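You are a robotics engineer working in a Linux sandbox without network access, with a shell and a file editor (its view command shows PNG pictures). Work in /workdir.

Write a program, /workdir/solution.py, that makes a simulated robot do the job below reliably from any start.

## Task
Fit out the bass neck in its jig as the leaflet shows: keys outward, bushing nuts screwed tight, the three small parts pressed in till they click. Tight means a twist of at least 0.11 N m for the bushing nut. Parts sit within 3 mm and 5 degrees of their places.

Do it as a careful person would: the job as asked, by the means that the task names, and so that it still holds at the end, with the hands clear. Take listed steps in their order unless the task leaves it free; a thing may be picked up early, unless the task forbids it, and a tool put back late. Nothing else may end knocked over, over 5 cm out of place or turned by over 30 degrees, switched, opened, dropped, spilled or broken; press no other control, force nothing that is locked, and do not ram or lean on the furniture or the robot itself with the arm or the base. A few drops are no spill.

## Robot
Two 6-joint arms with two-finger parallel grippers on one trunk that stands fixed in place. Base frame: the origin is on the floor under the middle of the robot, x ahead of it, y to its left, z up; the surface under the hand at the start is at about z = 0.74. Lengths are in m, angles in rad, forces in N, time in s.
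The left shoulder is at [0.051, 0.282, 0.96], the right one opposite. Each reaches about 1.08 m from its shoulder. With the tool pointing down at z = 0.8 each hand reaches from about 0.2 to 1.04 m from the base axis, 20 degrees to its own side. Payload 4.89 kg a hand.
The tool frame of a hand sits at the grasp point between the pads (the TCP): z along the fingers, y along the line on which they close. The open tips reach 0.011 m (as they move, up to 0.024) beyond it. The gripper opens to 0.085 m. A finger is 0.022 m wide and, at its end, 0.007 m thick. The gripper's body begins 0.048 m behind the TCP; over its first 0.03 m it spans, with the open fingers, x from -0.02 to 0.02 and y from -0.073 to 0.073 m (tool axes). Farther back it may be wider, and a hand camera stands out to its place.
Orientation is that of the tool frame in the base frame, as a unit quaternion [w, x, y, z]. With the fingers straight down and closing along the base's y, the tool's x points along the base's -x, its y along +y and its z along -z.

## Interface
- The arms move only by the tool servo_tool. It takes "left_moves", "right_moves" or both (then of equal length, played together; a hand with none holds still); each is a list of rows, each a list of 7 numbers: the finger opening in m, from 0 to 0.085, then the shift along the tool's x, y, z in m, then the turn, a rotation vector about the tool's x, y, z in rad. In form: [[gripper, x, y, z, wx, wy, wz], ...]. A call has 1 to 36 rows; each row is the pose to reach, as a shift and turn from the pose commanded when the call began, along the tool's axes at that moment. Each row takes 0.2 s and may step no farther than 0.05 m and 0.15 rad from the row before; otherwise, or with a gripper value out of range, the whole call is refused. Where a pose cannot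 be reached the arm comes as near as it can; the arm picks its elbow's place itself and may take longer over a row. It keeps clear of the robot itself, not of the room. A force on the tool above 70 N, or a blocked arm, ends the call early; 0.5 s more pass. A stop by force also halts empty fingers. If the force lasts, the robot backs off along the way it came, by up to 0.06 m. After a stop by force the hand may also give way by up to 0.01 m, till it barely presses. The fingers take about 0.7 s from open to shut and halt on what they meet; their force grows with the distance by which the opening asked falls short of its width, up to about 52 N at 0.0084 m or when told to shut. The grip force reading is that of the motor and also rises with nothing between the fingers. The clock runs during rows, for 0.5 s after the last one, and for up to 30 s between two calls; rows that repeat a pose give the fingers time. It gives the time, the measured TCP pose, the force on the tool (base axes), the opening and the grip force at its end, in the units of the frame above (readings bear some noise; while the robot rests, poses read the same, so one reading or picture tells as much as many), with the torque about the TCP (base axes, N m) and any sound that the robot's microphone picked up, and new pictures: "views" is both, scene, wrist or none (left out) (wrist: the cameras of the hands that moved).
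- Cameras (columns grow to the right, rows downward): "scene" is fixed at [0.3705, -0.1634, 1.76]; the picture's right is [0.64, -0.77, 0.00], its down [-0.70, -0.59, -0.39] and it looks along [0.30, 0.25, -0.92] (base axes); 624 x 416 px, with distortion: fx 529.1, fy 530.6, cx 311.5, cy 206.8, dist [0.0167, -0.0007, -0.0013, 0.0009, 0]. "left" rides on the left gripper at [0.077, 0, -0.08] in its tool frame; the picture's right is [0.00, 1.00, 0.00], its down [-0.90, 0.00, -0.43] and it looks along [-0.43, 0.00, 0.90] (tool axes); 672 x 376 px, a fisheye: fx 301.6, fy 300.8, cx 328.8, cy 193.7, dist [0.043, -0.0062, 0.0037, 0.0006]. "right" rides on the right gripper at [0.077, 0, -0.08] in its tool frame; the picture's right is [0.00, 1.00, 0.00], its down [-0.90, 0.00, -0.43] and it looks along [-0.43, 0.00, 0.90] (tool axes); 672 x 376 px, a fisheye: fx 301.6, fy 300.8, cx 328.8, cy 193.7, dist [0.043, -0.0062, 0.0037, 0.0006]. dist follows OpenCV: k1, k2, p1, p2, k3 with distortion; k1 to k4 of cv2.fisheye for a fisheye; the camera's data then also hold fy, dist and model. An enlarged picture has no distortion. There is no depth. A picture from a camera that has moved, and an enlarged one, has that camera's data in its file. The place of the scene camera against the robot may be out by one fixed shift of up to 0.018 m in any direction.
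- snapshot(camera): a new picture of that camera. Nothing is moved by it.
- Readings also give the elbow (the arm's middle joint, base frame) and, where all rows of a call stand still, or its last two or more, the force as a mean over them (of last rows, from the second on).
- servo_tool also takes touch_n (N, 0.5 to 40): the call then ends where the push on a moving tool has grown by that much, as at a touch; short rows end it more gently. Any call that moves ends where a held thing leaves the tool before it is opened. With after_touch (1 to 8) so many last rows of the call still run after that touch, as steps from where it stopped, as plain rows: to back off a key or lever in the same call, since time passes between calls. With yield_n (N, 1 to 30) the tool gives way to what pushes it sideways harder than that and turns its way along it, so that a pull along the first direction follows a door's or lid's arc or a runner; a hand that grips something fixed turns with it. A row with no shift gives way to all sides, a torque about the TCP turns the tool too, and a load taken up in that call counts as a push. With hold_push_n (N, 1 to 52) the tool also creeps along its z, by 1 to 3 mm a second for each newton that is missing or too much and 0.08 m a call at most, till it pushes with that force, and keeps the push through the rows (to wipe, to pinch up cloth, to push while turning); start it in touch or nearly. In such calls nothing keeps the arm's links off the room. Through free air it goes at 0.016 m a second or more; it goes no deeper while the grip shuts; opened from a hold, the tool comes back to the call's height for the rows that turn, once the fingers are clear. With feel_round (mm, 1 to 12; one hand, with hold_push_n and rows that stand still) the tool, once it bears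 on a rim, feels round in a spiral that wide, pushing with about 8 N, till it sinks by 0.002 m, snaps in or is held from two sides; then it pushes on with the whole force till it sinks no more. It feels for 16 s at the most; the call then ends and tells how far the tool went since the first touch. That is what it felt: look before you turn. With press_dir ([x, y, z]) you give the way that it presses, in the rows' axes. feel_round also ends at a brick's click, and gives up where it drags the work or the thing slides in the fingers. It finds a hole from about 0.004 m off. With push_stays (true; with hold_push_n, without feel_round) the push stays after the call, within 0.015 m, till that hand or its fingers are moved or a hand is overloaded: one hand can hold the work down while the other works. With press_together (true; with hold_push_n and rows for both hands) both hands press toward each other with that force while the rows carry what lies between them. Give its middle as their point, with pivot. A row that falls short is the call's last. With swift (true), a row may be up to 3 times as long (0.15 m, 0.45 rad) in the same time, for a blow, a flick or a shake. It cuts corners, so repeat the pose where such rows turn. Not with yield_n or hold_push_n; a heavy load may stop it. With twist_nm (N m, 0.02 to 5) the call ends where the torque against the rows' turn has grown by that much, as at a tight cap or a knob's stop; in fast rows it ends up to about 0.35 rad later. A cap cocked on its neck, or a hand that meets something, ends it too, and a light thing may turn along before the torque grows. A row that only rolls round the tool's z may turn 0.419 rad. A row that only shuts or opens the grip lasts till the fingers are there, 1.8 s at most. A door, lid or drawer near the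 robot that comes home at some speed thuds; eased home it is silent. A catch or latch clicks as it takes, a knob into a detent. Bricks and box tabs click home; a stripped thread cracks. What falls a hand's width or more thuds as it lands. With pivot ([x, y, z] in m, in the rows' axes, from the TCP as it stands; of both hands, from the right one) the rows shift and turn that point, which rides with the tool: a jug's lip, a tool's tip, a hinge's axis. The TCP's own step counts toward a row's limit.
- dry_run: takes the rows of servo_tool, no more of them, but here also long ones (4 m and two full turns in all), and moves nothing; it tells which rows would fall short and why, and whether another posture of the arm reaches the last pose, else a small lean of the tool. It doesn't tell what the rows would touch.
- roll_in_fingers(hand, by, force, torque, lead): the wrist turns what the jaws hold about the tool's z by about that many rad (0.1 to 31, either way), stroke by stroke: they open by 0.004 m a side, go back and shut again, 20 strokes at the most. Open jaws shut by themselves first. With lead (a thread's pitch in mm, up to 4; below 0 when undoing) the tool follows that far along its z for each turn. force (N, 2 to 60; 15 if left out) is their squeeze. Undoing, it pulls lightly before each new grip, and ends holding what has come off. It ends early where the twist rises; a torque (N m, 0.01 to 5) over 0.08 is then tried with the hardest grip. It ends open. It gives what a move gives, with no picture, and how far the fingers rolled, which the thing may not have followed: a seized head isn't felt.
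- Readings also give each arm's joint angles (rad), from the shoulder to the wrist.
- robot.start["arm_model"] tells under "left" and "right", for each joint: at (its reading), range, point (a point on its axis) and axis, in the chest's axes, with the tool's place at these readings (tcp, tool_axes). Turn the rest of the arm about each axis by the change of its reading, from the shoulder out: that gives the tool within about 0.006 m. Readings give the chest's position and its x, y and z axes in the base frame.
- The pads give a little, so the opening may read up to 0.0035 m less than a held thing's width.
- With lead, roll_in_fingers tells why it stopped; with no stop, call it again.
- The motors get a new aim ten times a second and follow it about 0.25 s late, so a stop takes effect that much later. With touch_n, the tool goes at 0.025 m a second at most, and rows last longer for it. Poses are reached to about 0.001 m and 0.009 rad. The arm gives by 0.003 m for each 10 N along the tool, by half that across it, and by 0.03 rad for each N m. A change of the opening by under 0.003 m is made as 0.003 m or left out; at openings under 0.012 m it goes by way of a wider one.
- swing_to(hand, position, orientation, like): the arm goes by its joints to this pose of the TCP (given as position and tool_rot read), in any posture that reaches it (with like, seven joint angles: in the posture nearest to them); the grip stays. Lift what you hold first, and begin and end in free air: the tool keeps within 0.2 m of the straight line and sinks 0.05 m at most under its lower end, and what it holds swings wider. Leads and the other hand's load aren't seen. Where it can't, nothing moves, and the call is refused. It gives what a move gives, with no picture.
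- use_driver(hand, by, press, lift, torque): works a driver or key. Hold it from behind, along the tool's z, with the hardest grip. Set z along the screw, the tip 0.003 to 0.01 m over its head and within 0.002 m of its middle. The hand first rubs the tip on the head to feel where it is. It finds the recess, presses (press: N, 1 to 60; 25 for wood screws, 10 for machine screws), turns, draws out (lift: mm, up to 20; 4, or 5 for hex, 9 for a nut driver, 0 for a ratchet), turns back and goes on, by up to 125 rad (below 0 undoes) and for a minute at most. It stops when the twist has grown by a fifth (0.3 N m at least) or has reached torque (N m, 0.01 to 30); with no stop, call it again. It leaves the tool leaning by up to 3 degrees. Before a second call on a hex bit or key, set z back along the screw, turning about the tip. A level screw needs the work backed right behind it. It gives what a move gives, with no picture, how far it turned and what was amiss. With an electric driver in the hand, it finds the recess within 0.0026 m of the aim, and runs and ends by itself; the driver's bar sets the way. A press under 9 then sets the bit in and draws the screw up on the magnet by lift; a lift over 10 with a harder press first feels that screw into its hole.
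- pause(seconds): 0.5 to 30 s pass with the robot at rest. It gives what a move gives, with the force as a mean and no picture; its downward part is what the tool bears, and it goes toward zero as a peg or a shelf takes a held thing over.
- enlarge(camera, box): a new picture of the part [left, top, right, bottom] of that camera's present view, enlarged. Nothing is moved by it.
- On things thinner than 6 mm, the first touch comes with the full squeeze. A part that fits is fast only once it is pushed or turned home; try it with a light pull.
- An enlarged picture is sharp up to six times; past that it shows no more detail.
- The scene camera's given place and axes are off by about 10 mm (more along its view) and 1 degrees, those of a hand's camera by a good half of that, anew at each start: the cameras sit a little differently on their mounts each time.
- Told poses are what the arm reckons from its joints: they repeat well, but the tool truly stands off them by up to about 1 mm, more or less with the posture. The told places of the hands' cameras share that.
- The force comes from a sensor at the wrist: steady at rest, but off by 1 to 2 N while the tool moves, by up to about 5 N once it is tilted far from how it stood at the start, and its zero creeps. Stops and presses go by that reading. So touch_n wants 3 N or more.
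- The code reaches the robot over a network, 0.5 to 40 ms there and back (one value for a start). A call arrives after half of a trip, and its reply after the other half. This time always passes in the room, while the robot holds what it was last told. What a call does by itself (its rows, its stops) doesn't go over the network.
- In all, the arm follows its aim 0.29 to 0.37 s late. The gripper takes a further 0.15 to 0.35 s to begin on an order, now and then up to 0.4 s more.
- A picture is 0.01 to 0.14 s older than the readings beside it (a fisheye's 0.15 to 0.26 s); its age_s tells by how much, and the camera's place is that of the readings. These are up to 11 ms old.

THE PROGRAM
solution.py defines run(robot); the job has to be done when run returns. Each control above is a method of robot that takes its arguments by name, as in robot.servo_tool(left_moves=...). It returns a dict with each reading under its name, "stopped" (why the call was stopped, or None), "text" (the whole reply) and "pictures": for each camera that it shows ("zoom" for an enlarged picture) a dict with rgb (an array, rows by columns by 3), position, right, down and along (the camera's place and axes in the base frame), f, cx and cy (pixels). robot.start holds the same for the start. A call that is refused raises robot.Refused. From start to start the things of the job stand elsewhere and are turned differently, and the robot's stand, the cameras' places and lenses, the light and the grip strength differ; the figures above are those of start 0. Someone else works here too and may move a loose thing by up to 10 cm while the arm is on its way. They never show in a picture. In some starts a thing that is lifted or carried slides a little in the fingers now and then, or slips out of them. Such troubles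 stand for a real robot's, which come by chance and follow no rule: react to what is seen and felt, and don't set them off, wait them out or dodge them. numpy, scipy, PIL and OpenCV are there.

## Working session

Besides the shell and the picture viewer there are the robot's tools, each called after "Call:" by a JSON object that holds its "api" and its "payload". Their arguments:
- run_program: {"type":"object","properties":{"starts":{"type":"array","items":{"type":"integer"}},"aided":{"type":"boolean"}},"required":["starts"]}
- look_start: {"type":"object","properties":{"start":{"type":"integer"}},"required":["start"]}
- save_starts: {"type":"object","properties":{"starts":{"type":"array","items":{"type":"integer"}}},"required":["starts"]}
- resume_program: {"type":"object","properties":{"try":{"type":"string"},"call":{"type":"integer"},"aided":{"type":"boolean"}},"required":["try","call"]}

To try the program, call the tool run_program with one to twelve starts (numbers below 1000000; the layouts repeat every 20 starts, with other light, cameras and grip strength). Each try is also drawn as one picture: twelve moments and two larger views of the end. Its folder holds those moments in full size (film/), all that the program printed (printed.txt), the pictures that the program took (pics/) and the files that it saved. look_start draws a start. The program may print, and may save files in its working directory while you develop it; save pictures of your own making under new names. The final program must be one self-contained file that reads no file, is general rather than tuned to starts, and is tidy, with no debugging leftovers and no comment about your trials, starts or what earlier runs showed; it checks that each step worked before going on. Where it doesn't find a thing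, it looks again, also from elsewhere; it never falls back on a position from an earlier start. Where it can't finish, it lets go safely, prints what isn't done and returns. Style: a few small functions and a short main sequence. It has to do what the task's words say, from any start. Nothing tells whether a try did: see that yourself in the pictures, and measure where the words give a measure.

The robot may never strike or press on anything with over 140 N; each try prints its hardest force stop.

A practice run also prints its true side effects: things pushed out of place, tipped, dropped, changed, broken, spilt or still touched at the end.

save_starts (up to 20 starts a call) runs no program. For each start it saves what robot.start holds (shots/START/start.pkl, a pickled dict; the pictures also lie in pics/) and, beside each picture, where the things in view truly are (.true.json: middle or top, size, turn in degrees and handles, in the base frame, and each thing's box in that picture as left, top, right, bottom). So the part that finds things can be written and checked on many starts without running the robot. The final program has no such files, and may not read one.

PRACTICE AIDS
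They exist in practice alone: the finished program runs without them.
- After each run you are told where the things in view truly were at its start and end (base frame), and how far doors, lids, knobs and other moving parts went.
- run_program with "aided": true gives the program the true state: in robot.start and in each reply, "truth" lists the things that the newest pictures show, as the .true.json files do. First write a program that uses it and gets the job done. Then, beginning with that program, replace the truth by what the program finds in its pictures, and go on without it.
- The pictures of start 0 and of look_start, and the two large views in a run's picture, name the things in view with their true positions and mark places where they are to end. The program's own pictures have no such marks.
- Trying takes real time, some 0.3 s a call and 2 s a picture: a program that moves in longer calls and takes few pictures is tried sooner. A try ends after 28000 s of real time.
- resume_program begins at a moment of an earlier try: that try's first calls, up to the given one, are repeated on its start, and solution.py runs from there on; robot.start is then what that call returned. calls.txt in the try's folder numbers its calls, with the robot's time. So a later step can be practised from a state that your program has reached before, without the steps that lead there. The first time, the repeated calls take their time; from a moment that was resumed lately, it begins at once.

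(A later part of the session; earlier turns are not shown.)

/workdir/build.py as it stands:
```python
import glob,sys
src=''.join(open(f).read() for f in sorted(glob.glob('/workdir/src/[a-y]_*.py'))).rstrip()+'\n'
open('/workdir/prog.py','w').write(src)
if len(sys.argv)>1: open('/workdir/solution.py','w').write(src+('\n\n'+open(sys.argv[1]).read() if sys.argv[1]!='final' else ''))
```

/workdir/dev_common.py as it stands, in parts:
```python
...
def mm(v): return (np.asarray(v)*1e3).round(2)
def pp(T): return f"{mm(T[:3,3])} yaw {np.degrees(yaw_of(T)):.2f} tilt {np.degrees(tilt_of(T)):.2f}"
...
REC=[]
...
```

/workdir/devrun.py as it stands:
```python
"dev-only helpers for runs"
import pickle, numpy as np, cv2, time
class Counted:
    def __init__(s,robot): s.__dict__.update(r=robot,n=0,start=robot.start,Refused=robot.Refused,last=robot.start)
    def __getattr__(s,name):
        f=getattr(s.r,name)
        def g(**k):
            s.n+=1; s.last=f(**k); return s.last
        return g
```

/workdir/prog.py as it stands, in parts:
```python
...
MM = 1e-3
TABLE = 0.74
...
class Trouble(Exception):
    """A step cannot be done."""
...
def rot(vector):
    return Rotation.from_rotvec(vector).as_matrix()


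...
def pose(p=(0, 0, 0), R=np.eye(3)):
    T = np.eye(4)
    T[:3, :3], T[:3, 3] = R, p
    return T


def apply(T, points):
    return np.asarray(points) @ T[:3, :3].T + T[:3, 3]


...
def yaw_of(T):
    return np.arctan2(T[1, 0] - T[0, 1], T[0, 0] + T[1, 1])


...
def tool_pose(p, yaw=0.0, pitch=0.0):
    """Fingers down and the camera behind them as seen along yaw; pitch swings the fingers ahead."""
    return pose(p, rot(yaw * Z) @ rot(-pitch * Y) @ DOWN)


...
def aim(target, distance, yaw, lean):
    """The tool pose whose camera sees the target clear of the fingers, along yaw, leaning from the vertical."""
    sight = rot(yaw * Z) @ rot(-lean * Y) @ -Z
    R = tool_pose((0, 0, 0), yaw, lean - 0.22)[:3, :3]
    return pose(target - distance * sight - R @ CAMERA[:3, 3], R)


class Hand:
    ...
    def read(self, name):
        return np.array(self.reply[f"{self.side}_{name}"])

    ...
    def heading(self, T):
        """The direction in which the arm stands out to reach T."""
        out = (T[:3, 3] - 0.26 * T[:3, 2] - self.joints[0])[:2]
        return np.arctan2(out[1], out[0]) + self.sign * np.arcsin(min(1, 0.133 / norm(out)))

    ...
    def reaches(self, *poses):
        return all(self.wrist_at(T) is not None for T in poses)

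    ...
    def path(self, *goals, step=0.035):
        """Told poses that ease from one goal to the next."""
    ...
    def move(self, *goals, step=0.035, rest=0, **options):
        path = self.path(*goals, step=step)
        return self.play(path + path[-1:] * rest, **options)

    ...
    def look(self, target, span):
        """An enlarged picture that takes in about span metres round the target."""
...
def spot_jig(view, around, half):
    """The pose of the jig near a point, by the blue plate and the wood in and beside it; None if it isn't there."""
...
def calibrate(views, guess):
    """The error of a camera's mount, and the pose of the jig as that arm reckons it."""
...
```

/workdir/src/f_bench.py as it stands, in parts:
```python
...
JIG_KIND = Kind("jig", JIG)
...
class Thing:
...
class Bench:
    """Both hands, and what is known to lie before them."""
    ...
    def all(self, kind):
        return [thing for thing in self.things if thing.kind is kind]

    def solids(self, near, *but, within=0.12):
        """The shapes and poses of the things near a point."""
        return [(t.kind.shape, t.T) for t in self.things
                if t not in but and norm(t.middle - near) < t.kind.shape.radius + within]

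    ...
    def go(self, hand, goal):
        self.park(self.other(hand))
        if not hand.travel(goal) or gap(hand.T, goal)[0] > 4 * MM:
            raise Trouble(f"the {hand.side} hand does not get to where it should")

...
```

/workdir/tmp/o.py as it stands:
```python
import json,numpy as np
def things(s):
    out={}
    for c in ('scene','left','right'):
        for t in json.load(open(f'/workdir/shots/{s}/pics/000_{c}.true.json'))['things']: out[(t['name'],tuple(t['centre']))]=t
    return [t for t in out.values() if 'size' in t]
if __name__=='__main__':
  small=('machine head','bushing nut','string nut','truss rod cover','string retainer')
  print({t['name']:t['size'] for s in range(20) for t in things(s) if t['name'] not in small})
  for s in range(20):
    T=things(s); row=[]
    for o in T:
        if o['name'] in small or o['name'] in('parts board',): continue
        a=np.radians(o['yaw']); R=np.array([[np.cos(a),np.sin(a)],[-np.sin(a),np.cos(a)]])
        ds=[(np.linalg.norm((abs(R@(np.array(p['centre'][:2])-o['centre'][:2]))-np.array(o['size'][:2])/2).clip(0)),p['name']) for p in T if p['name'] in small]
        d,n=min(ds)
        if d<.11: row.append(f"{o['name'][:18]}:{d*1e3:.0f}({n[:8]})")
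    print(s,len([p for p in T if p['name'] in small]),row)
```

View /workdir/tmp/m.png

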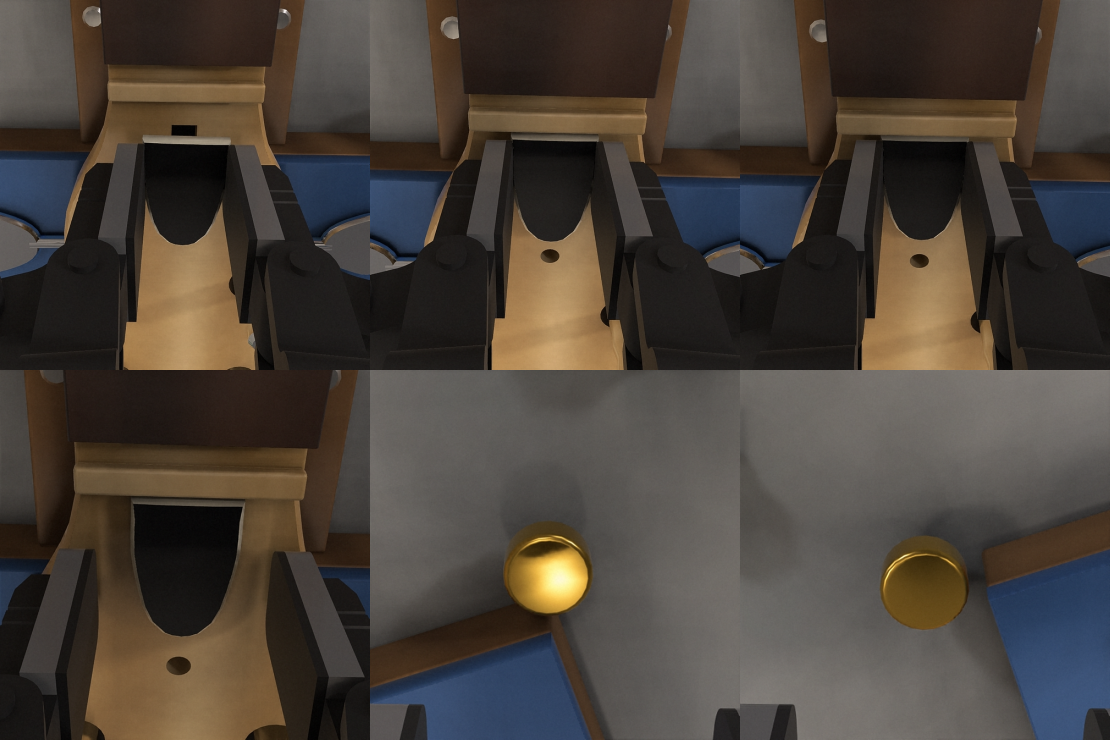

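```bash
cd /workdir && python3 - <<'E'
import sys; sys.path.insert(0,'tmp')
from o import things
import numpy as np, cv2
small=('machine head','bushing nut','string nut','truss rod cover','string retainer')
ims=[]
for s in range(20):
    im=np.full((300,330,3),255,np.uint8)
    def px(p): return np.c_[165-np.array(p)[:,1]*200, 295-np.array(p)[:,0]*230].astype(np.int32)
    for x in (.25,.5,.75,1.): cv2.polylines(im,[px([[x,-.8],[x,.8]])],0,(230,230,230))
    for y in (-.5,0,.5): cv2.polylines(im,[px([[0,y],[1.3,y]])],0,(230,230,230))
    for t in things(s):
        a=np.radians(t['yaw']); R=np.array([[np.cos(a),-np.sin(a)],[np.sin(a),np.cos(a)]])
        q=np.array([[1,1],[1,-1],[-1,-1],[-1,1]])*np.array(t['size'][:2])/2@R.T+t['centre'][:2]
        top=t['foot_top_z'][1]-.74
        c=(0,0,255) if t['name'] in small else (0,140,0) if t['name'] in('bass neck','parts board') else (255,0,0) if top>.12 else (200,0,200) if top>.04 else (120,120,120)
        cv2.polylines(im,[px(q)],1,c)
    cv2.putText(im,str(s),(4,16),0,.5,(0,0,0)); cv2.rectangle(im,(0,0),(329,299),(0,0,0)); ims.append(im)
M=np.vstack([np.hstack(ims[k:k+5]) for k in range(0,20,5)]); cv2.imwrite('tmp/m.png',M)
P=np.array([t['centre'] for s in range(20) for t in things(s) if t['name'] in small]); print(P.min(0),P.max(0))
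print([ (s,len([t for t in things(s) if t['name'] in small])) for s in range(20)])
E
```

```text
[ 0.298 -0.51   0.743] [0.87  0.419 0.766]
[(0, 11), (1, 11), (2, 11), (3, 11), (4, 11), (5, 11), (6, 11), (7, 11), (8, 11), (9, 11), (10, 11), (11, 11), (12, 11), (13, 11), (14, 11), (15, 11), (16, 11), (17, 11), (18, 11), (19, 11)]
```

View /workdir/tmp/m.png

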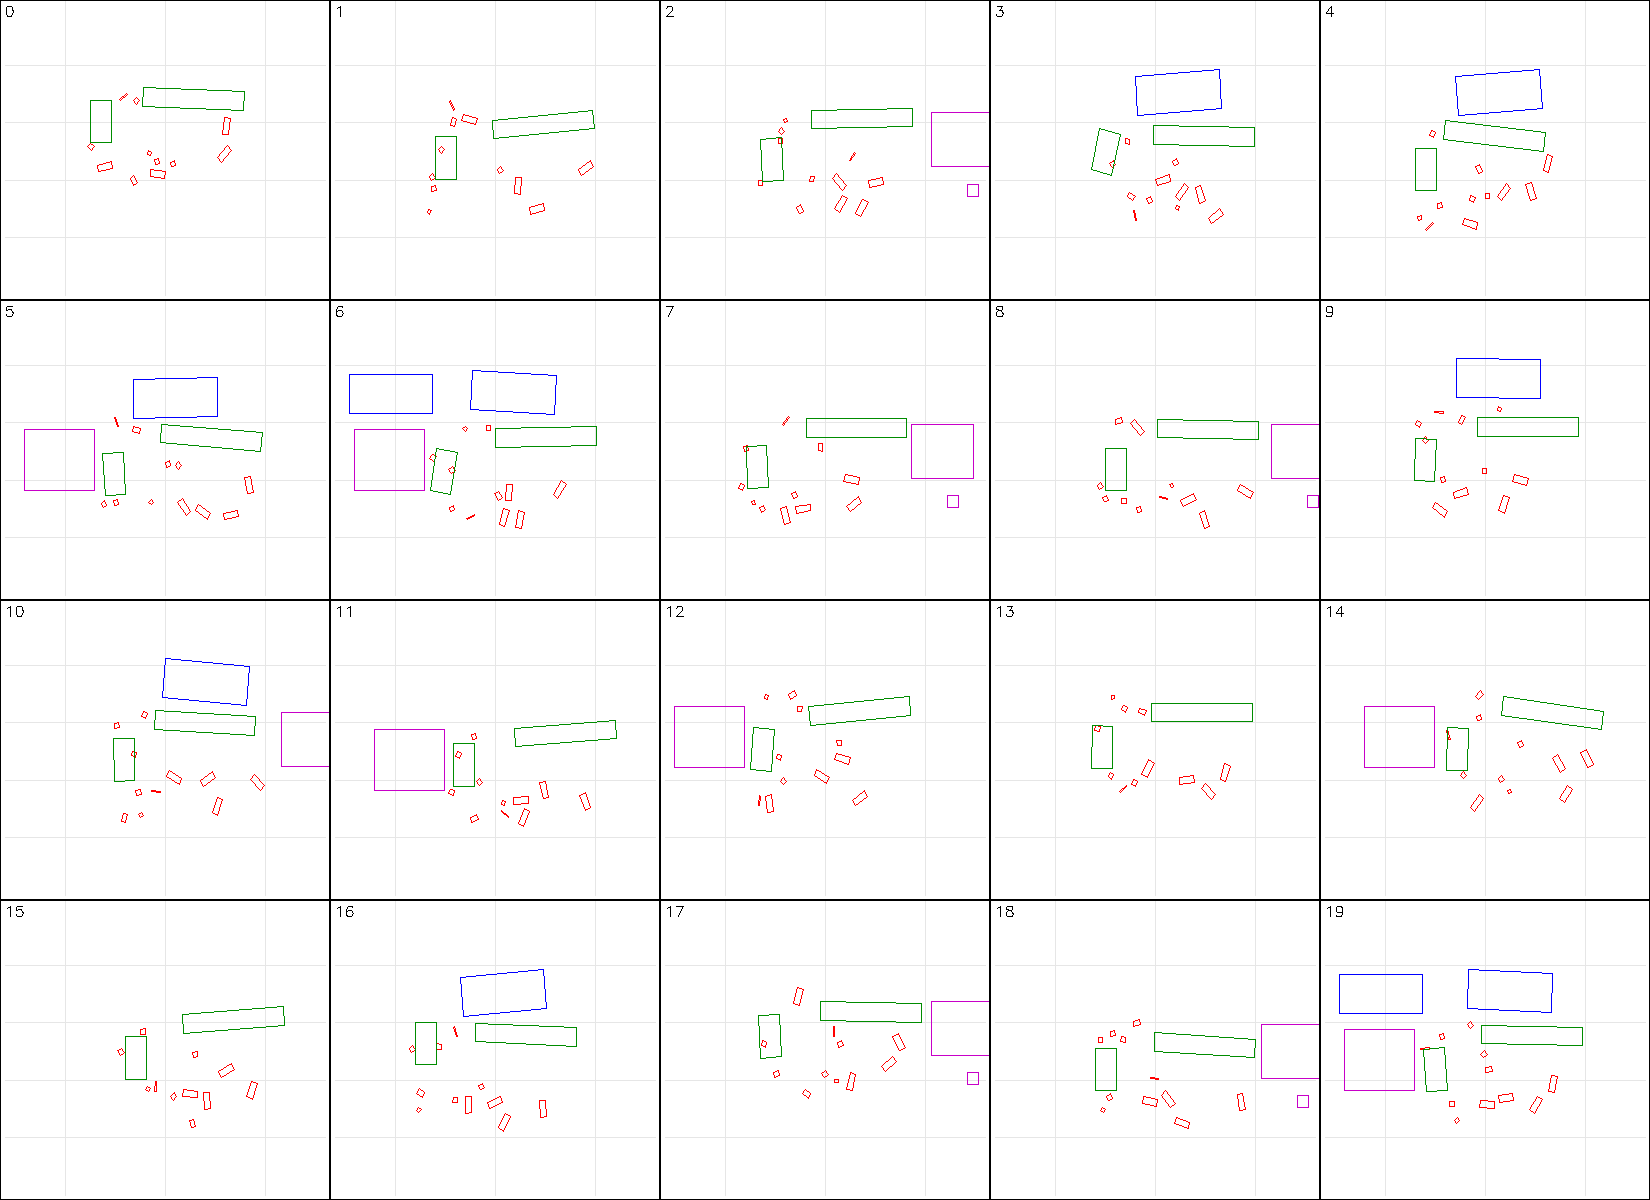

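```bash
cd /workdir && grep -n "aim(" dev_collect.py | cut -c1-250; cat > src/g_survey.py <<'E'
# ---------------------------------------------------------------- finding

def find_jig(bench, hand):
    """Finds the jig, and measures by it the camera's mount and the arm's offset."""
    for spot in ((0.62, 0.1), (0.55, -0.15), (0.55, 0.3)):
        target = np.r_[spot, TABLE]
        bench.go(hand, aim(target, 0.42, 0, 0.2))
        view = hand.look(target, 0.55)
        hand.white = view.white = np.median(view.rgb.reshape(-1, 3), 0)
        guess = spot_jig(view, target, 0.35)
        if guess is not None:
            break
    else:
        raise Trouble("the jig is not found")
    plate = apply(guess, 24 * MM * Z)
    yaw = hand.heading(tool_pose(plate))
    stands = [tool_pose(plate + 0.2 * Z, yaw + a) for a in (2.35, 0.8, -0.8, -2.35)]
    stands += [tool_pose(plate + 0.06 * Z, yaw + a) for a in (-2.35, -0.8, 0.8, 2.35)]
    stands += [tool_pose(plate + 0.13 * Z + side * Y, yaw) for side in (-0.09, 0.09)]
    stands += [aim(plate, 0.24, yaw + a, 0.8) for a in (-0.7, 0.7)]
    views = [hand.look(plate, 0.25) for T in stands if hand.reaches(T) and hand.move(T, rest=2)]
    hand.mount, T = calibrate(views, guess)
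    if not bench.things:
        bench.things.append(Thing(JIG_KIND, pose([*T[:2, 3], TABLE], rot(yaw_of(T) * Z)), fitted=True))
    hand.world = pose(bench.one(JIG_KIND).T[:3, 3] - T[:3, 3])


def survey(bench, yaw=0.0, wider=1.0):
    """Pictures of the whole bench round the jig."""
    views, middle = [], bench.one(JIG_KIND).T[:3, 3]
    for hand, columns in zip(bench.hands, ((0.24, 0.07, -0.1), (-0.22, -0.37, -0.52))):
        for k, y in enumerate(columns):
            for x, lean in ((-0.2, 0.15), (-0.04, 0.25), (0.12, 0.35))[::(-1) ** k]:
                target = middle + [x * wider, y * wider, 0]
                T = aim(target, 0.3, yaw * hand.sign, lean)
                if hand.reaches(T):
                    bench.go(hand, T)
                    views.append(hand.look(target, 0.33))
    return views


E
python3 - <<'E'
s=open('/workdir/src/f_bench.py').read()
s=s.replace('''    def solids(''','''    def one(self, kind):
        return self.all(kind)[0]

    def solids(''')
open('/workdir/src/f_bench.py','w').write(s)
E
cat > dev_collect.py <<'E'
exec(open('/workdir/dev_common.py').read())
def run(robot):
    robot=Counted(robot); b=Bench(robot)
    pickle.dump({k:v for k,v in robot.start.items() if k!='truth'},open('start.pkl','wb'))
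    for h in b.hands[::-1]:
        find_jig(b,h); print(h.side,mm(h.mount),mm(h.world[:3,3]),h.white,len(REC))
    print(pp(b.things[0].T)); n=len(REC); survey(b); print('survey',n,len(REC),robot.n)
    pickle.dump(dict(first=n,n=robot.n,hands=[{k:v for k,v in h.__dict__.items() if k!='robot'} for h in b.hands],things=[(t.kind.name,t.T,t.fitted) for t in b.things]),open('state.pkl','wb'))
E
python3 build.py dev_collect.py
```

```text
6:    R.move(tool_pose([.42,-.6,1.05])); L.move(aim(np.array([.62,.1,TABLE]),.4,0,.2),rest=2)
15:                T=aim(J,d,y,le)
23:                    T=aim(P,.3,0,le)
```

Call:
{"api": "run_program", "payload": {"starts": [20,21,22,23,24,25,26,27,28,29], "aided": true}}

```text
start 20: the program ran to its end; ended at 219 s after 100 calls; force stops 0; side effects: none; picture: runs/020_start20/film.png
truly, at the start (base frame, m): bass neck middle [0.852, -0.143, 0.752], turned -92.0 degrees; machine head middle [0.557, 0.3, 0.766], turned 11.0 degrees; machine head middle [0.527, 0.037, 0.766], turned 172.0 degrees; machine head middle [0.733, -0.308, 0.766], turned 85.0 degrees; machine head middle [0.612, -0.299, 0.766], turned 46.0 degrees; bushing nut middle [0.58, 0.039, 0.748], turned -167.0 degrees; bushing nut middle [0.645, 0.37, 0.748], turned -40.0 degrees; bushing nut middle [0.844, 0.142, 0.748], turned -134.0 degrees; bushing nut middle [0.571, -0.04, 0.748], turned -160.0 degrees; string nut middle [0.861, 0.208, 0.743], turned -142.0 degrees; truss rod cover middle [0.498, 0.157, 0.744], turned -152.0 degrees; string retainer middle [0.617, 0.079, 0.749], turned -111.0 degrees; parts board middle [0.755, 0.321, 0.749], turned -90.0 degrees; bass body middle [0.736, 0.577, 0.767], turned -90.0 degrees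; bass neck leaflet middle [1.017, 0.029, 0.879], turned -94.0 degrees
truly, at the end (base frame, m): bass neck middle [0.852, -0.143, 0.752], turned -92.0 degrees; machine head middle [0.557, 0.3, 0.766], turned 11.0 degrees; machine head middle [0.527, 0.037, 0.766], turned 172.0 degrees; machine head middle [0.733, -0.308, 0.766], turned 85.0 degrees; machine head middle [0.612, -0.299, 0.766], turned 46.0 degrees; bushing nut middle [0.58, 0.039, 0.748], turned -167.0 degrees; bushing nut middle [0.645, 0.37, 0.748], turned -40.0 degrees; bushing nut middle [0.844, 0.142, 0.748], turned -134.0 degrees; bushing nut middle [0.571, -0.04, 0.748], turned -160.0 degrees; string nut middle [0.861, 0.208, 0.743], turned -142.0 degrees; truss rod cover middle [0.498, 0.157, 0.744], turned -152.0 degrees; string retainer middle [0.617, 0.079, 0.749], turned -111.0 degrees; orange t-shirt middle [0.778, -0.626, 0.776], its own corners (two of the hem, then the upper outer ends) [[0.699, -0.631, 0.745], [0.771, -0.622, 0.745], [0.827, -0.724, 0.745], [0.723, -0.549, 0.745]], the middle of its top edge [0.862, -0.649, 0.749], 21% lying open; white tub middle [0.775, -0.635, 0.775], turned -90.0 degrees; bass body middle [0.736, 0.577, 0.767], turned -90.0 degrees
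right [ 3.65 -1.74 -1.89 -5.91 -5.39  1.19] [0.   0.   0.81] [117. 112. 113.] 12
left [ -0.31   0.83   5.59   2.58   2.13 -12.25] [-0.83  2.16  0.52] [112. 112. 117.] 25
[711.12 152.63 740.  ] yaw -89.90 tilt 0.00
survey 25 43 100

start 21: the program ran to its end; ended at 223 s after 102 calls; force stops 0; side effects: none; picture: runs/020_start21/film.png
truly, at the start (base frame, m): bass neck middle [0.742, -0.241, 0.752], turned -85.0 degrees; machine head middle [0.763, 0.128, 0.766], turned 165.0 degrees; machine head middle [0.475, -0.116, 0.766], turned -92.0 degrees; machine head middle [0.553, -0.455, 0.766], turned -148.0 degrees; machine head middle [0.374, -0.211, 0.766], turned 12.0 degrees; bushing nut middle [0.543, -0.026, 0.748], turned -145.0 degrees; bushing nut middle [0.631, 0.267, 0.76], turned 134.0 degrees; bushing nut middle [0.512, 0.313, 0.748], turned 36.0 degrees; bushing nut middle [0.463, 0.306, 0.748], turned -179.0 degrees; string nut middle [0.824, 0.215, 0.743], turned -65.0 degrees; truss rod cover middle [0.751, 0.208, 0.744], turned -14.0 degrees; string retainer middle [0.362, 0.329, 0.749], turned 64.0 degrees; parts board middle [0.595, 0.245, 0.749], turned -90.0 degrees; orange t-shirt middle [0.678, -0.676, 0.776], its own corners (two of the hem, then the upper outer ends) [[0.599, -0.681, 0.745], [0.671, -0.672, 0.745], [0.727, -0.774, 0.745], [0.623, -0.599, 0.745]], the middle of its top edge [0.762, -0.699, 0.749], 21% lying open; white tub middle [0.675, -0.685, 0.775], turned -90.0 degrees
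truly, at the end (base frame, m): bass neck middle [0.742, -0.241, 0.752], turned -85.0 degrees; machine head middle [0.763, 0.128, 0.766], turned 165.0 degrees; machine head middle [0.475, -0.116, 0.766], turned -92.0 degrees; machine head middle [0.553, -0.455, 0.766], turned -148.0 degrees; machine head middle [0.374, -0.211, 0.766], turned 12.0 degrees; bushing nut middle [0.543, -0.026, 0.748], turned -145.0 degrees; bushing nut middle [0.631, 0.267, 0.76], turned 134.0 degrees; bushing nut middle [0.512, 0.313, 0.748], turned 36.0 degrees; bushing nut middle [0.463, 0.306, 0.748], turned -179.0 degrees; string nut middle [0.824, 0.215, 0.743], turned -65.0 degrees; truss rod cover middle [0.751, 0.208, 0.744], turned -14.0 degrees; string retainer middle [0.362, 0.329, 0.749], turned 64.0 degrees; orange t-shirt middle [0.678, -0.676, 0.776], its own corners (two of the hem, then the upper outer ends) [[0.599, -0.681, 0.745], [0.671, -0.672, 0.745], [0.727, -0.774, 0.745], [0.623, -0.599, 0.745]], the middle of its top edge [0.762, -0.699, 0.749], 21% lying open; white tub middle [0.675, -0.685, 0.775], turned -90.0 degrees; bass body middle [0.636, 0.527, 0.767], turned -90.0 degrees; scrap tray middle [0.57, 0.805, 0.752], turned -90.0 degrees
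right [-3.07  2.61 -1.99 -6.67 11.    1.53] [0.   0.   1.31] [138. 148. 153.] 13
left [  2.34  -5.3   -1.79   9.   -13.16  -9.62] [-0.94 -2.25  5.03] [157. 157. 157.] 26
[612.   100.38 740.  ] yaw -90.09 tilt 0.00
survey 26 44 102

start 22: the program ran to its end; ended at 220 s after 102 calls; force stops 0; side effects: none; picture: runs/020_start22/film.png
truly, at the start (base frame, m): bass neck middle [0.768, -0.184, 0.752], turned -89.0 degrees; machine head middle [0.396, -0.08, 0.766], turned 56.0 degrees; machine head middle [0.492, -0.073, 0.766], turned -47.0 degrees; machine head middle [0.378, -0.184, 0.766], turned -121.0 degrees; machine head middle [0.489, -0.256, 0.766], turned 11.0 degrees; bushing nut middle [0.712, 0.218, 0.748], turned -48.0 degrees; bushing nut middle [0.669, 0.223, 0.76], turned 5.0 degrees; bushing nut middle [0.487, 0.323, 0.748], turned -175.0 degrees; bushing nut middle [0.505, 0.065, 0.748], turned 83.0 degrees; string nut middle [0.602, -0.136, 0.755], turned 53.0 degrees; truss rod cover middle [0.373, 0.124, 0.744], turned -149.0 degrees; string retainer middle [0.76, 0.196, 0.749], turned 113.0 degrees; parts board middle [0.588, 0.265, 0.749], turned -86.0 degrees
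truly, at the end (base frame, m): bass neck middle [0.768, -0.184, 0.752], turned -89.0 degrees; machine head middle [0.396, -0.08, 0.766], turned 56.0 degrees; machine head middle [0.492, -0.073, 0.766], turned -47.0 degrees; machine head middle [0.378, -0.184, 0.766], turned -121.0 degrees; machine head middle [0.489, -0.256, 0.766], turned 11.0 degrees; bushing nut middle [0.712, 0.218, 0.748], turned -48.0 degrees; bushing nut middle [0.669, 0.223, 0.76], turned 5.0 degrees; bushing nut middle [0.487, 0.323, 0.748], turned -175.0 degrees; bushing nut middle [0.505, 0.065, 0.748], turned 83.0 degrees; string nut middle [0.602, -0.136, 0.755], turned 53.0 degrees; truss rod cover middle [0.373, 0.124, 0.744], turned -149.0 degrees; string retainer middle [0.76, 0.196, 0.749], turned 113.0 degrees; orange t-shirt middle [0.678, -0.676, 0.776], its own corners (two of the hem, then the upper outer ends) [[0.599, -0.681, 0.745], [0.671, -0.672, 0.745], [0.727, -0.774, 0.745], [0.623, -0.599, 0.745]], the middle of its top edge [0.762, -0.699, 0.749], 21% lying open; white tub middle [0.675, -0.685, 0.775], turned -90.0 degrees; bass neck leaflet middle [0.927, -0.18, 0.879], turned -88.0 degrees; bass body middle [0.636, 0.527, 0.767], turned -90.0 degrees
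right [-2.8  -7.16 -3.82 -2.27  6.71  0.24] [0.   0.   1.82] [111. 109. 106.] 13
left [-2.17 -1.46  3.72 -2.    6.46 -7.53] [1.26 2.49 0.62] [108. 103. 104.] 26
[612.27 103.26 740.  ] yaw -90.12 tilt 0.00
survey 26 44 102

start 23: the program ran to its end; ended at 223 s after 103 calls; force stops 0; side effects: none; picture: runs/020_start23/film.png
truly, at the start (base frame, m): bass neck middle [0.692, -0.247, 0.752], turned -91.0 degrees; machine head middle [0.437, -0.227, 0.766], turned 109.0 degrees; machine head middle [0.498, -0.042, 0.766], turned 15.0 degrees; machine head middle [0.342, -0.303, 0.766], turned 36.0 degrees; machine head middle [0.448, -0.135, 0.766], turned 50.0 degrees; bushing nut middle [0.667, 0.138, 0.748], turned -4.0 degrees; bushing nut middle [0.571, 0.211, 0.76], turned -52.0 degrees; bushing nut middle [0.578, -0.103, 0.76], turned -61.0 degrees; bushing nut middle [0.413, 0.028, 0.748], turned -152.0 degrees; string nut middle [0.345, 0.099, 0.743], turned 102.0 degrees; truss rod cover middle [0.428, 0.119, 0.744], turned 54.0 degrees; string retainer middle [0.379, -0.114, 0.749], turned -111.0 degrees; parts board middle [0.622, 0.246, 0.749], turned -103.0 degrees; bass neck leaflet middle [0.88, -0.117, 0.879], turned -86.0 degrees; bass body middle [0.586, 0.527, 0.767], turned -90.0 degrees
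truly, at the end (base frame, m): bass neck middle [0.692, -0.247, 0.752], turned -91.0 degrees; machine head middle [0.437, -0.227, 0.766], turned 109.0 degrees; machine head middle [0.498, -0.042, 0.766], turned 15.0 degrees; machine head middle [0.342, -0.303, 0.766], turned 36.0 degrees; machine head middle [0.448, -0.135, 0.766], turned 50.0 degrees; bushing nut middle [0.667, 0.138, 0.748], turned -4.0 degrees; bushing nut middle [0.571, 0.211, 0.76], turned -52.0 degrees; bushing nut middle [0.578, -0.103, 0.76], turned -61.0 degrees; bushing nut middle [0.413, 0.028, 0.748], turned -152.0 degrees; string nut middle [0.345, 0.099, 0.743], turned 102.0 degrees; truss rod cover middle [0.428, 0.119, 0.744], turned 54.0 degrees; string retainer middle [0.379, -0.114, 0.749], turned -111.0 degrees; orange t-shirt middle [0.628, -0.676, 0.776], its own corners (two of the hem, then the upper outer ends) [[0.549, -0.68, 0.745], [0.621, -0.672, 0.745], [0.677, -0.774, 0.745], [0.573, -0.599, 0.745]], the middle of its top edge [0.712, -0.699, 0.749], 21% lying open; white tub middle [0.625, -0.685, 0.775], turned -90.0 degrees; bass body middle [0.586, 0.527, 0.767], turned -90.0 degrees; scrap tray middle [0.52, 0.805, 0.752], turned -90.0 degrees
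right [ 3.01  4.04 -4.13  1.46 -1.37  1.51] [0.   0.   1.72] [108. 106. 109.] 13
left [  3.83  -1.97 -10.9    5.82   3.16 -11.6 ] [ 1.42  2.09 -0.07] [114. 110. 108.] 26
[562.19 103.52 740.  ] yaw -90.12 tilt 0.00
survey 26 44 103

start 24: the program ran to its end; ended at 221 s after 101 calls; force stops 0; side effects: none; picture: runs/020_start24/film.png
truly, at the start (base frame, m): bass neck middle [0.691, -0.048, 0.752], turned -96.0 degrees; machine head middle [0.31, 0.074, 0.766], turned 165.0 degrees; machine head middle [0.45, -0.231, 0.766], turned -70.0 degrees; machine head middle [0.447, -0.095, 0.766], turned 50.0 degrees; machine head middle [0.573, -0.315, 0.766], turned -107.0 degrees; bushing nut middle [0.39, 0.226, 0.748], turned -83.0 degrees; bushing nut middle [0.417, 0.063, 0.748], turned -105.0 degrees; bushing nut middle [0.43, -0.012, 0.748], turned -92.0 degrees; bushing nut middle [0.7, 0.262, 0.748], turned -114.0 degrees; string nut middle [0.298, 0.277, 0.743], turned -141.0 degrees; truss rod cover middle [0.547, 0.028, 0.756], turned -153.0 degrees; string retainer middle [0.334, 0.326, 0.749], turned 102.0 degrees; bass body leaflet middle [0.874, 0.57, 0.879], turned -90.0 degrees; parts board middle [0.545, 0.295, 0.749], turned -90.0 degrees; bass body middle [0.586, 0.577, 0.767], turned -90.0 degrees; bass neck leaflet middle [0.879, -0.07, 0.879], turned -86.0 degrees
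truly, at the end (base frame, m): bass neck middle [0.691, -0.048, 0.752], turned -96.0 degrees; machine head middle [0.31, 0.074, 0.766], turned 165.0 degrees; machine head middle [0.45, -0.231, 0.766], turned -70.0 degrees; machine head middle [0.447, -0.095, 0.766], turned 50.0 degrees; machine head middle [0.573, -0.315, 0.766], turned -107.0 degrees; bushing nut middle [0.39, 0.226, 0.748], turned -83.0 degrees; bushing nut middle [0.417, 0.063, 0.748], turned -105.0 degrees; bushing nut middle [0.43, -0.012, 0.748], turned -92.0 degrees; bushing nut middle [0.7, 0.262, 0.748], turned -114.0 degrees; string nut middle [0.298, 0.277, 0.743], turned -141.0 degrees; truss rod cover middle [0.547, 0.028, 0.756], turned -153.0 degrees; string retainer middle [0.334, 0.326, 0.749], turned 102.0 degrees; orange t-shirt middle [0.628, -0.626, 0.776], its own corners (two of the hem, then the upper outer ends) [[0.549, -0.63, 0.745], [0.621, -0.622, 0.745], [0.677, -0.724, 0.745], [0.573, -0.549, 0.745]], the middle of its top edge [0.712, -0.649, 0.749], 21% lying open; white tub middle [0.625, -0.635, 0.775], turned -90.0 degrees; bass body middle [0.586, 0.577, 0.767], turned -90.0 degrees; bass neck leaflet middle [0.879, -0.07, 0.879], turned -86.0 degrees
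right [-3.88 -4.17  4.69  0.61 17.01  3.08] [0.   0.   1.31] [108.  98.  94.] 13
left [ 7.32  3.48 -7.55 -1.74  4.96 -0.87] [1.56 4.09 0.12] [123. 113. 104.] 26
[562.22 154.44 740.  ] yaw -90.04 tilt 0.00
survey 26 44 101

start 25: the program ran to its end; ended at 221 s after 103 calls; force stops 0; side effects: none; picture: runs/020_start25/film.png
truly, at the start (base frame, m): bass neck middle [0.684, -0.231, 0.752], turned -94.0 degrees; machine head middle [0.382, -0.097, 0.766], turned -55.0 degrees; machine head middle [0.348, -0.331, 0.766], turned 10.0 degrees; machine head middle [0.362, -0.191, 0.766], turned 147.0 degrees; machine head middle [0.478, -0.421, 0.766], turned 103.0 degrees; bushing nut middle [0.401, 0.245, 0.748], turned 8.0 degrees; bushing nut middle [0.57, -0.014, 0.76], turned 109.0 degrees; bushing nut middle [0.395, 0.305, 0.748], turned 28.0 degrees; bushing nut middle [0.563, -0.068, 0.76], turned 129.0 degrees; string nut middle [0.752, 0.243, 0.743], turned 106.0 degrees; truss rod cover middle [0.718, 0.142, 0.744], turned -106.0 degrees; string retainer middle [0.403, 0.069, 0.749], turned 49.0 degrees; parts board middle [0.526, 0.254, 0.749], turned -86.0 degrees; bass body leaflet middle [0.874, 0.52, 0.879], turned -90.0 degrees; bass neck leaflet middle [0.857, -0.052, 0.879], turned -89.0 degrees; bass body middle [0.586, 0.527, 0.767], turned -90.0 degrees
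truly, at the end (base frame, m): bass neck middle [0.684, -0.231, 0.752], turned -94.0 degrees; machine head middle [0.382, -0.097, 0.766], turned -55.0 degrees; machine head middle [0.348, -0.331, 0.766], turned 10.0 degrees; machine head middle [0.362, -0.191, 0.766], turned 147.0 degrees; machine head middle [0.478, -0.421, 0.766], turned 103.0 degrees; bushing nut middle [0.401, 0.245, 0.748], turned 8.0 degrees; bushing nut middle [0.57, -0.014, 0.76], turned 109.0 degrees; bushing nut middle [0.395, 0.305, 0.748], turned 28.0 degrees; bushing nut middle [0.563, -0.068, 0.76], turned 129.0 degrees; string nut middle [0.752, 0.243, 0.743], turned 106.0 degrees; truss rod cover middle [0.718, 0.142, 0.744], turned -106.0 degrees; string retainer middle [0.403, 0.069, 0.749], turned 49.0 degrees; orange t-shirt middle [0.628, -0.676, 0.776], its own corners (two of the hem, then the upper outer ends) [[0.549, -0.68, 0.745], [0.621, -0.672, 0.745], [0.677, -0.774, 0.745], [0.573, -0.599, 0.745]], the middle of its top edge [0.712, -0.699, 0.749], 21% lying open; white tub middle [0.625, -0.685, 0.775], turned -90.0 degrees; bass body middle [0.586, 0.527, 0.767], turned -90.0 degrees; scrap tray middle [0.52, 0.805, 0.752], turned -90.0 degrees
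right [ 7.61  3.9  -8.79  7.61 -6.83 -0.01] [0.   0.   0.81] [115. 110. 112.] 13
left [ 0.06  3.02  2.15 -2.26  5.1  -3.08] [-1.96  1.15  0.61] [142. 131. 131.] 26
[560.79 101.98 740.  ] yaw -89.97 tilt 0.00
survey 26 44 103

start 26: the program ran to its end; ended at 225 s after 103 calls; force stops 0; side effects: none; picture: runs/020_start26/film.png
truly, at the start (base frame, m): bass neck middle [0.688, -0.255, 0.752], turned -89.0 degrees; machine head middle [0.446, -0.07, 0.766], turned 88.0 degrees; machine head middle [0.328, -0.124, 0.766], turned 79.0 degrees; machine head middle [0.337, -0.047, 0.766], turned -109.0 degrees; machine head middle [0.459, -0.323, 0.766], turned 55.0 degrees; bushing nut middle [0.543, 0.215, 0.76], turned -56.0 degrees; bushing nut middle [0.596, 0.31, 0.748], turned 150.0 degrees; bushing nut middle [0.727, 0.033, 0.748], turned 179.0 degrees; bushing nut middle [0.376, 0.215, 0.748], turned -69.0 degrees; string nut middle [0.339, 0.121, 0.743], turned -153.0 degrees; truss rod cover middle [0.431, -0.017, 0.744], turned 30.0 degrees; string retainer middle [0.723, 0.149, 0.749], turned 139.0 degrees; parts board middle [0.538, 0.257, 0.749], turned -100.0 degrees; bass neck leaflet middle [0.879, -0.092, 0.879], turned -93.0 degrees
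truly, at the end (base frame, m): bass neck middle [0.688, -0.255, 0.752], turned -89.0 degrees; machine head middle [0.446, -0.07, 0.766], turned 88.0 degrees; machine head middle [0.328, -0.124, 0.766], turned 79.0 degrees; machine head middle [0.337, -0.047, 0.766], turned -109.0 degrees; machine head middle [0.459, -0.323, 0.766], turned 55.0 degrees; bushing nut middle [0.543, 0.215, 0.76], turned -56.0 degrees; bushing nut middle [0.596, 0.31, 0.748], turned 150.0 degrees; bushing nut middle [0.727, 0.033, 0.748], turned 179.0 degrees; bushing nut middle [0.376, 0.215, 0.748], turned -69.0 degrees; string nut middle [0.339, 0.121, 0.743], turned -153.0 degrees; truss rod cover middle [0.431, -0.017, 0.744], turned 30.0 degrees; string retainer middle [0.723, 0.149, 0.749], turned 139.0 degrees; orange t-shirt middle [0.628, -0.676, 0.776], its own corners (two of the hem, then the upper outer ends) [[0.549, -0.68, 0.745], [0.621, -0.672, 0.745], [0.677, -0.774, 0.745], [0.573, -0.599, 0.745]], the middle of its top edge [0.712, -0.699, 0.749], 21% lying open; white tub middle [0.625, -0.685, 0.775], turned -90.0 degrees; bass body middle [0.586, 0.527, 0.767], turned -90.0 degrees; scrap tray middle [0.52, 0.805, 0.752], turned -90.0 degrees
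right [  2.64   2.11 -10.94   5.46  -3.53   2.61] [0.   0.   0.96] [120. 112. 108.] 13
left [ -0.64  -3.78  -1.53  -3.28 -10.64  -3.04] [-2.95 -0.18  0.4 ] [149. 125. 113.] 26
[560.48 101.38 740.  ] yaw -89.97 tilt 0.00
survey 26 44 103

start 27: the program ran to its end; ended at 221 s after 101 calls; force stops 0; side effects: none; picture: runs/020_start27/film.png
truly, at the start (base frame, m): bass neck middle [0.727, -0.156, 0.752], turned -90.0 degrees; machine head middle [0.375, 0.108, 0.766], turned -170.0 degrees; machine head middle [0.346, 0.198, 0.766], turned -72.0 degrees; machine head middle [0.395, -0.147, 0.766], turned 36.0 degrees; machine head middle [0.502, -0.133, 0.766], turned -10.0 degrees; bushing nut middle [0.469, 0.419, 0.748], turned -26.0 degrees; bushing nut middle [0.435, 0.154, 0.748], turned 115.0 degrees; bushing nut middle [0.375, 0.311, 0.748], turned -154.0 degrees; bushing nut middle [0.636, 0.394, 0.76], turned 12.0 degrees; string nut middle [0.756, 0.194, 0.743], turned 50.0 degrees; truss rod cover middle [0.643, 0.023, 0.744], turned 177.0 degrees; string retainer middle [0.4, 0.358, 0.749], turned 103.0 degrees; parts board middle [0.557, 0.34, 0.749], turned -88.0 degrees; bass body middle [0.586, 0.628, 0.767], turned -90.0 degrees
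truly, at the end (base frame, m): bass neck middle [0.727, -0.156, 0.752], turned -90.0 degrees; machine head middle [0.375, 0.108, 0.766], turned -170.0 degrees; machine head middle [0.346, 0.198, 0.766], turned -72.0 degrees; machine head middle [0.395, -0.147, 0.766], turned 36.0 degrees; machine head middle [0.502, -0.133, 0.766], turned -10.0 degrees; bushing nut middle [0.469, 0.419, 0.748], turned -26.0 degrees; bushing nut middle [0.435, 0.154, 0.748], turned 115.0 degrees; bushing nut middle [0.375, 0.311, 0.748], turned -154.0 degrees; bushing nut middle [0.636, 0.394, 0.76], turned 12.0 degrees; string nut middle [0.756, 0.194, 0.743], turned 50.0 degrees; truss rod cover middle [0.643, 0.023, 0.744], turned 177.0 degrees; string retainer middle [0.4, 0.358, 0.749], turned 103.0 degrees; orange t-shirt middle [0.628, -0.576, 0.776], its own corners (two of the hem, then the upper outer ends) [[0.549, -0.58, 0.745], [0.621, -0.572, 0.745], [0.677, -0.674, 0.745], [0.573, -0.499, 0.745]], the middle of its top edge [0.712, -0.599, 0.749], 21% lying open; white tub middle [0.625, -0.585, 0.775], turned -90.0 degrees; bass body middle [0.586, 0.628, 0.767], turned -90.0 degrees; bass neck leaflet middle [0.881, -0.004, 0.879], turned -91.0 degrees
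right [  3.89  -1.07  -5.69 -10.67   0.15   6.99] [0.  0.  1.1] [120. 110. 114.] 13
left [-2.45  4.31  2.87 -1.79 -6.9   3.27] [-1.84  1.01  0.63] [131. 119. 121.] 26
[561.17 202.33 740.  ] yaw -90.04 tilt 0.00
survey 26 44 101

start 28: the program ran to its end; ended at 224 s after 103 calls; force stops 0; side effects: none; picture: runs/020_start28/film.png
truly, at the start (base frame, m): bass neck middle [0.719, -0.265, 0.752], turned -91.0 degrees; machine head middle [0.728, 0.087, 0.766], turned -47.0 degrees; machine head middle [0.412, -0.168, 0.766], turned 25.0 degrees; machine head middle [0.328, -0.248, 0.766], turned 111.0 degrees; machine head middle [0.451, -0.452, 0.766], turned 151.0 degrees; bushing nut middle [0.373, 0.08, 0.748], turned -167.0 degrees; bushing nut middle [0.419, 0.248, 0.748], turned -159.0 degrees; bushing nut middle [0.473, 0.274, 0.748], turned -139.0 degrees; bushing nut middle [0.409, 0.155, 0.748], turned 88.0 degrees; string nut middle [0.423, -0.043, 0.743], turned -12.0 degrees; truss rod cover middle [0.756, 0.182, 0.744], turned 102.0 degrees; string retainer middle [0.476, -0.083, 0.749], turned -64.0 degrees; parts board middle [0.545, 0.195, 0.749], turned -90.0 degrees; bass neck leaflet middle [0.87, -0.128, 0.879], turned -89.0 degrees; bass body middle [0.586, 0.478, 0.767], turned -90.0 degrees
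truly, at the end (base frame, m): bass neck middle [0.719, -0.265, 0.752], turned -91.0 degrees; machine head middle [0.728, 0.087, 0.766], turned -47.0 degrees; machine head middle [0.412, -0.168, 0.766], turned 25.0 degrees; machine head middle [0.328, -0.248, 0.766], turned 111.0 degrees; machine head middle [0.451, -0.452, 0.766], turned 151.0 degrees; bushing nut middle [0.373, 0.08, 0.748], turned -167.0 degrees; bushing nut middle [0.419, 0.248, 0.748], turned -159.0 degrees; bushing nut middle [0.473, 0.274, 0.748], turned -139.0 degrees; bushing nut middle [0.409, 0.155, 0.748], turned 88.0 degrees; string nut middle [0.423, -0.043, 0.743], turned -12.0 degrees; truss rod cover middle [0.756, 0.182, 0.744], turned 102.0 degrees; string retainer middle [0.476, -0.083, 0.749], turned -64.0 degrees; orange t-shirt middle [0.628, -0.726, 0.776], its own corners (two of the hem, then the upper outer ends) [[0.549, -0.73, 0.745], [0.621, -0.722, 0.745], [0.677, -0.824, 0.745], [0.573, -0.649, 0.745]], the middle of its top edge [0.712, -0.749, 0.749], 21% lying open; white tub middle [0.625, -0.735, 0.775], turned -90.0 degrees; bass body middle [0.586, 0.478, 0.767], turned -90.0 degrees; scrap tray middle [0.52, 0.755, 0.752], turned -90.0 degrees
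right [ 3.48 -0.53 -0.15  3.37 -0.32  2.7 ] [0.   0.   1.07] [111. 107. 104.] 13
left [-5.87 -3.52  0.37  4.01 -0.07 -0.  ] [-0.43  2.48  0.14] [117. 109. 108.] 26
[561.6   52.82 740.  ] yaw -90.04 tilt 0.00
survey 26 44 103

start 29: the program ran to its end; ended at 222 s after 102 calls; force stops 0; side effects: none; picture: runs/020_start29/film.png
truly, at the start (base frame, m): bass neck middle [0.73, -0.213, 0.752], turned -90.0 degrees; machine head middle [0.371, 0.225, 0.766], turned -35.0 degrees; machine head middle [0.442, 0.121, 0.766], turned -165.0 degrees; machine head middle [0.499, -0.177, 0.766], turned -14.0 degrees; machine head middle [0.395, -0.096, 0.766], turned 69.0 degrees; bushing nut middle [0.673, 0.298, 0.76], turned -138.0 degrees; bushing nut middle [0.501, 0.21, 0.748], turned 10.0 degrees; bushing nut middle [0.743, 0.332, 0.748], turned 149.0 degrees; bushing nut middle [0.54, 0.003, 0.748], turned 91.0 degrees; string nut middle [0.795, 0.231, 0.743], turned -4.0 degrees; truss rod cover middle [0.761, 0.117, 0.744], turned -28.0 degrees; string retainer middle [0.808, -0.073, 0.749], turned -24.0 degrees; parts board middle [0.586, 0.299, 0.749], turned -92.0 degrees; orange t-shirt middle [0.678, -0.626, 0.776], its own corners (two of the hem, then the upper outer ends) [[0.599, -0.631, 0.745], [0.671, -0.622, 0.745], [0.727, -0.724, 0.745], [0.623, -0.549, 0.745]], the middle of its top edge [0.762, -0.649, 0.749], 21% lying open; white tub middle [0.675, -0.635, 0.775], turned -90.0 degrees; bass neck leaflet middle [0.941, -0.067, 0.879], turned -91.0 degrees
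truly, at the end (base frame, m): bass neck middle [0.73, -0.213, 0.752], turned -90.0 degrees; machine head middle [0.371, 0.225, 0.766], turned -35.0 degrees; machine head middle [0.442, 0.121, 0.766], turned -165.0 degrees; machine head middle [0.499, -0.177, 0.766], turned -14.0 degrees; machine head middle [0.395, -0.096, 0.766], turned 69.0 degrees; bushing nut middle [0.673, 0.298, 0.76], turned -138.0 degrees; bushing nut middle [0.501, 0.21, 0.748], turned 10.0 degrees; bushing nut middle [0.743, 0.332, 0.748], turned 149.0 degrees; bushing nut middle [0.54, 0.003, 0.748], turned 91.0 degrees; string nut middle [0.795, 0.231, 0.743], turned -4.0 degrees; truss rod cover middle [0.761, 0.117, 0.744], turned -28.0 degrees; string retainer middle [0.808, -0.073, 0.749], turned -24.0 degrees; orange t-shirt middle [0.678, -0.626, 0.776], its own corners (two of the hem, then the upper outer ends) [[0.599, -0.631, 0.745], [0.671, -0.622, 0.745], [0.727, -0.724, 0.745], [0.623, -0.549, 0.745]], the middle of its top edge [0.762, -0.649, 0.749], 21% lying open; white tub middle [0.675, -0.635, 0.775], turned -90.0 degrees; bass body middle [0.636, 0.577, 0.767], turned -90.0 degrees; bass neck leaflet middle [0.941, -0.067, 0.879], turned -91.0 degrees
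right [-1.94 -3.9  -0.12 -2.85 -1.52  7.57] [0.   0.   0.23] [117. 111. 110.] 13
left [ 0.99 -4.23 -1.98  0.03 -2.34  6.98] [ 2.88 -0.17  0.53] [116. 105. 103.] 26
[613.37 152.28 740.  ] yaw -90.00 tilt 0.00
survey 26 44 102
```

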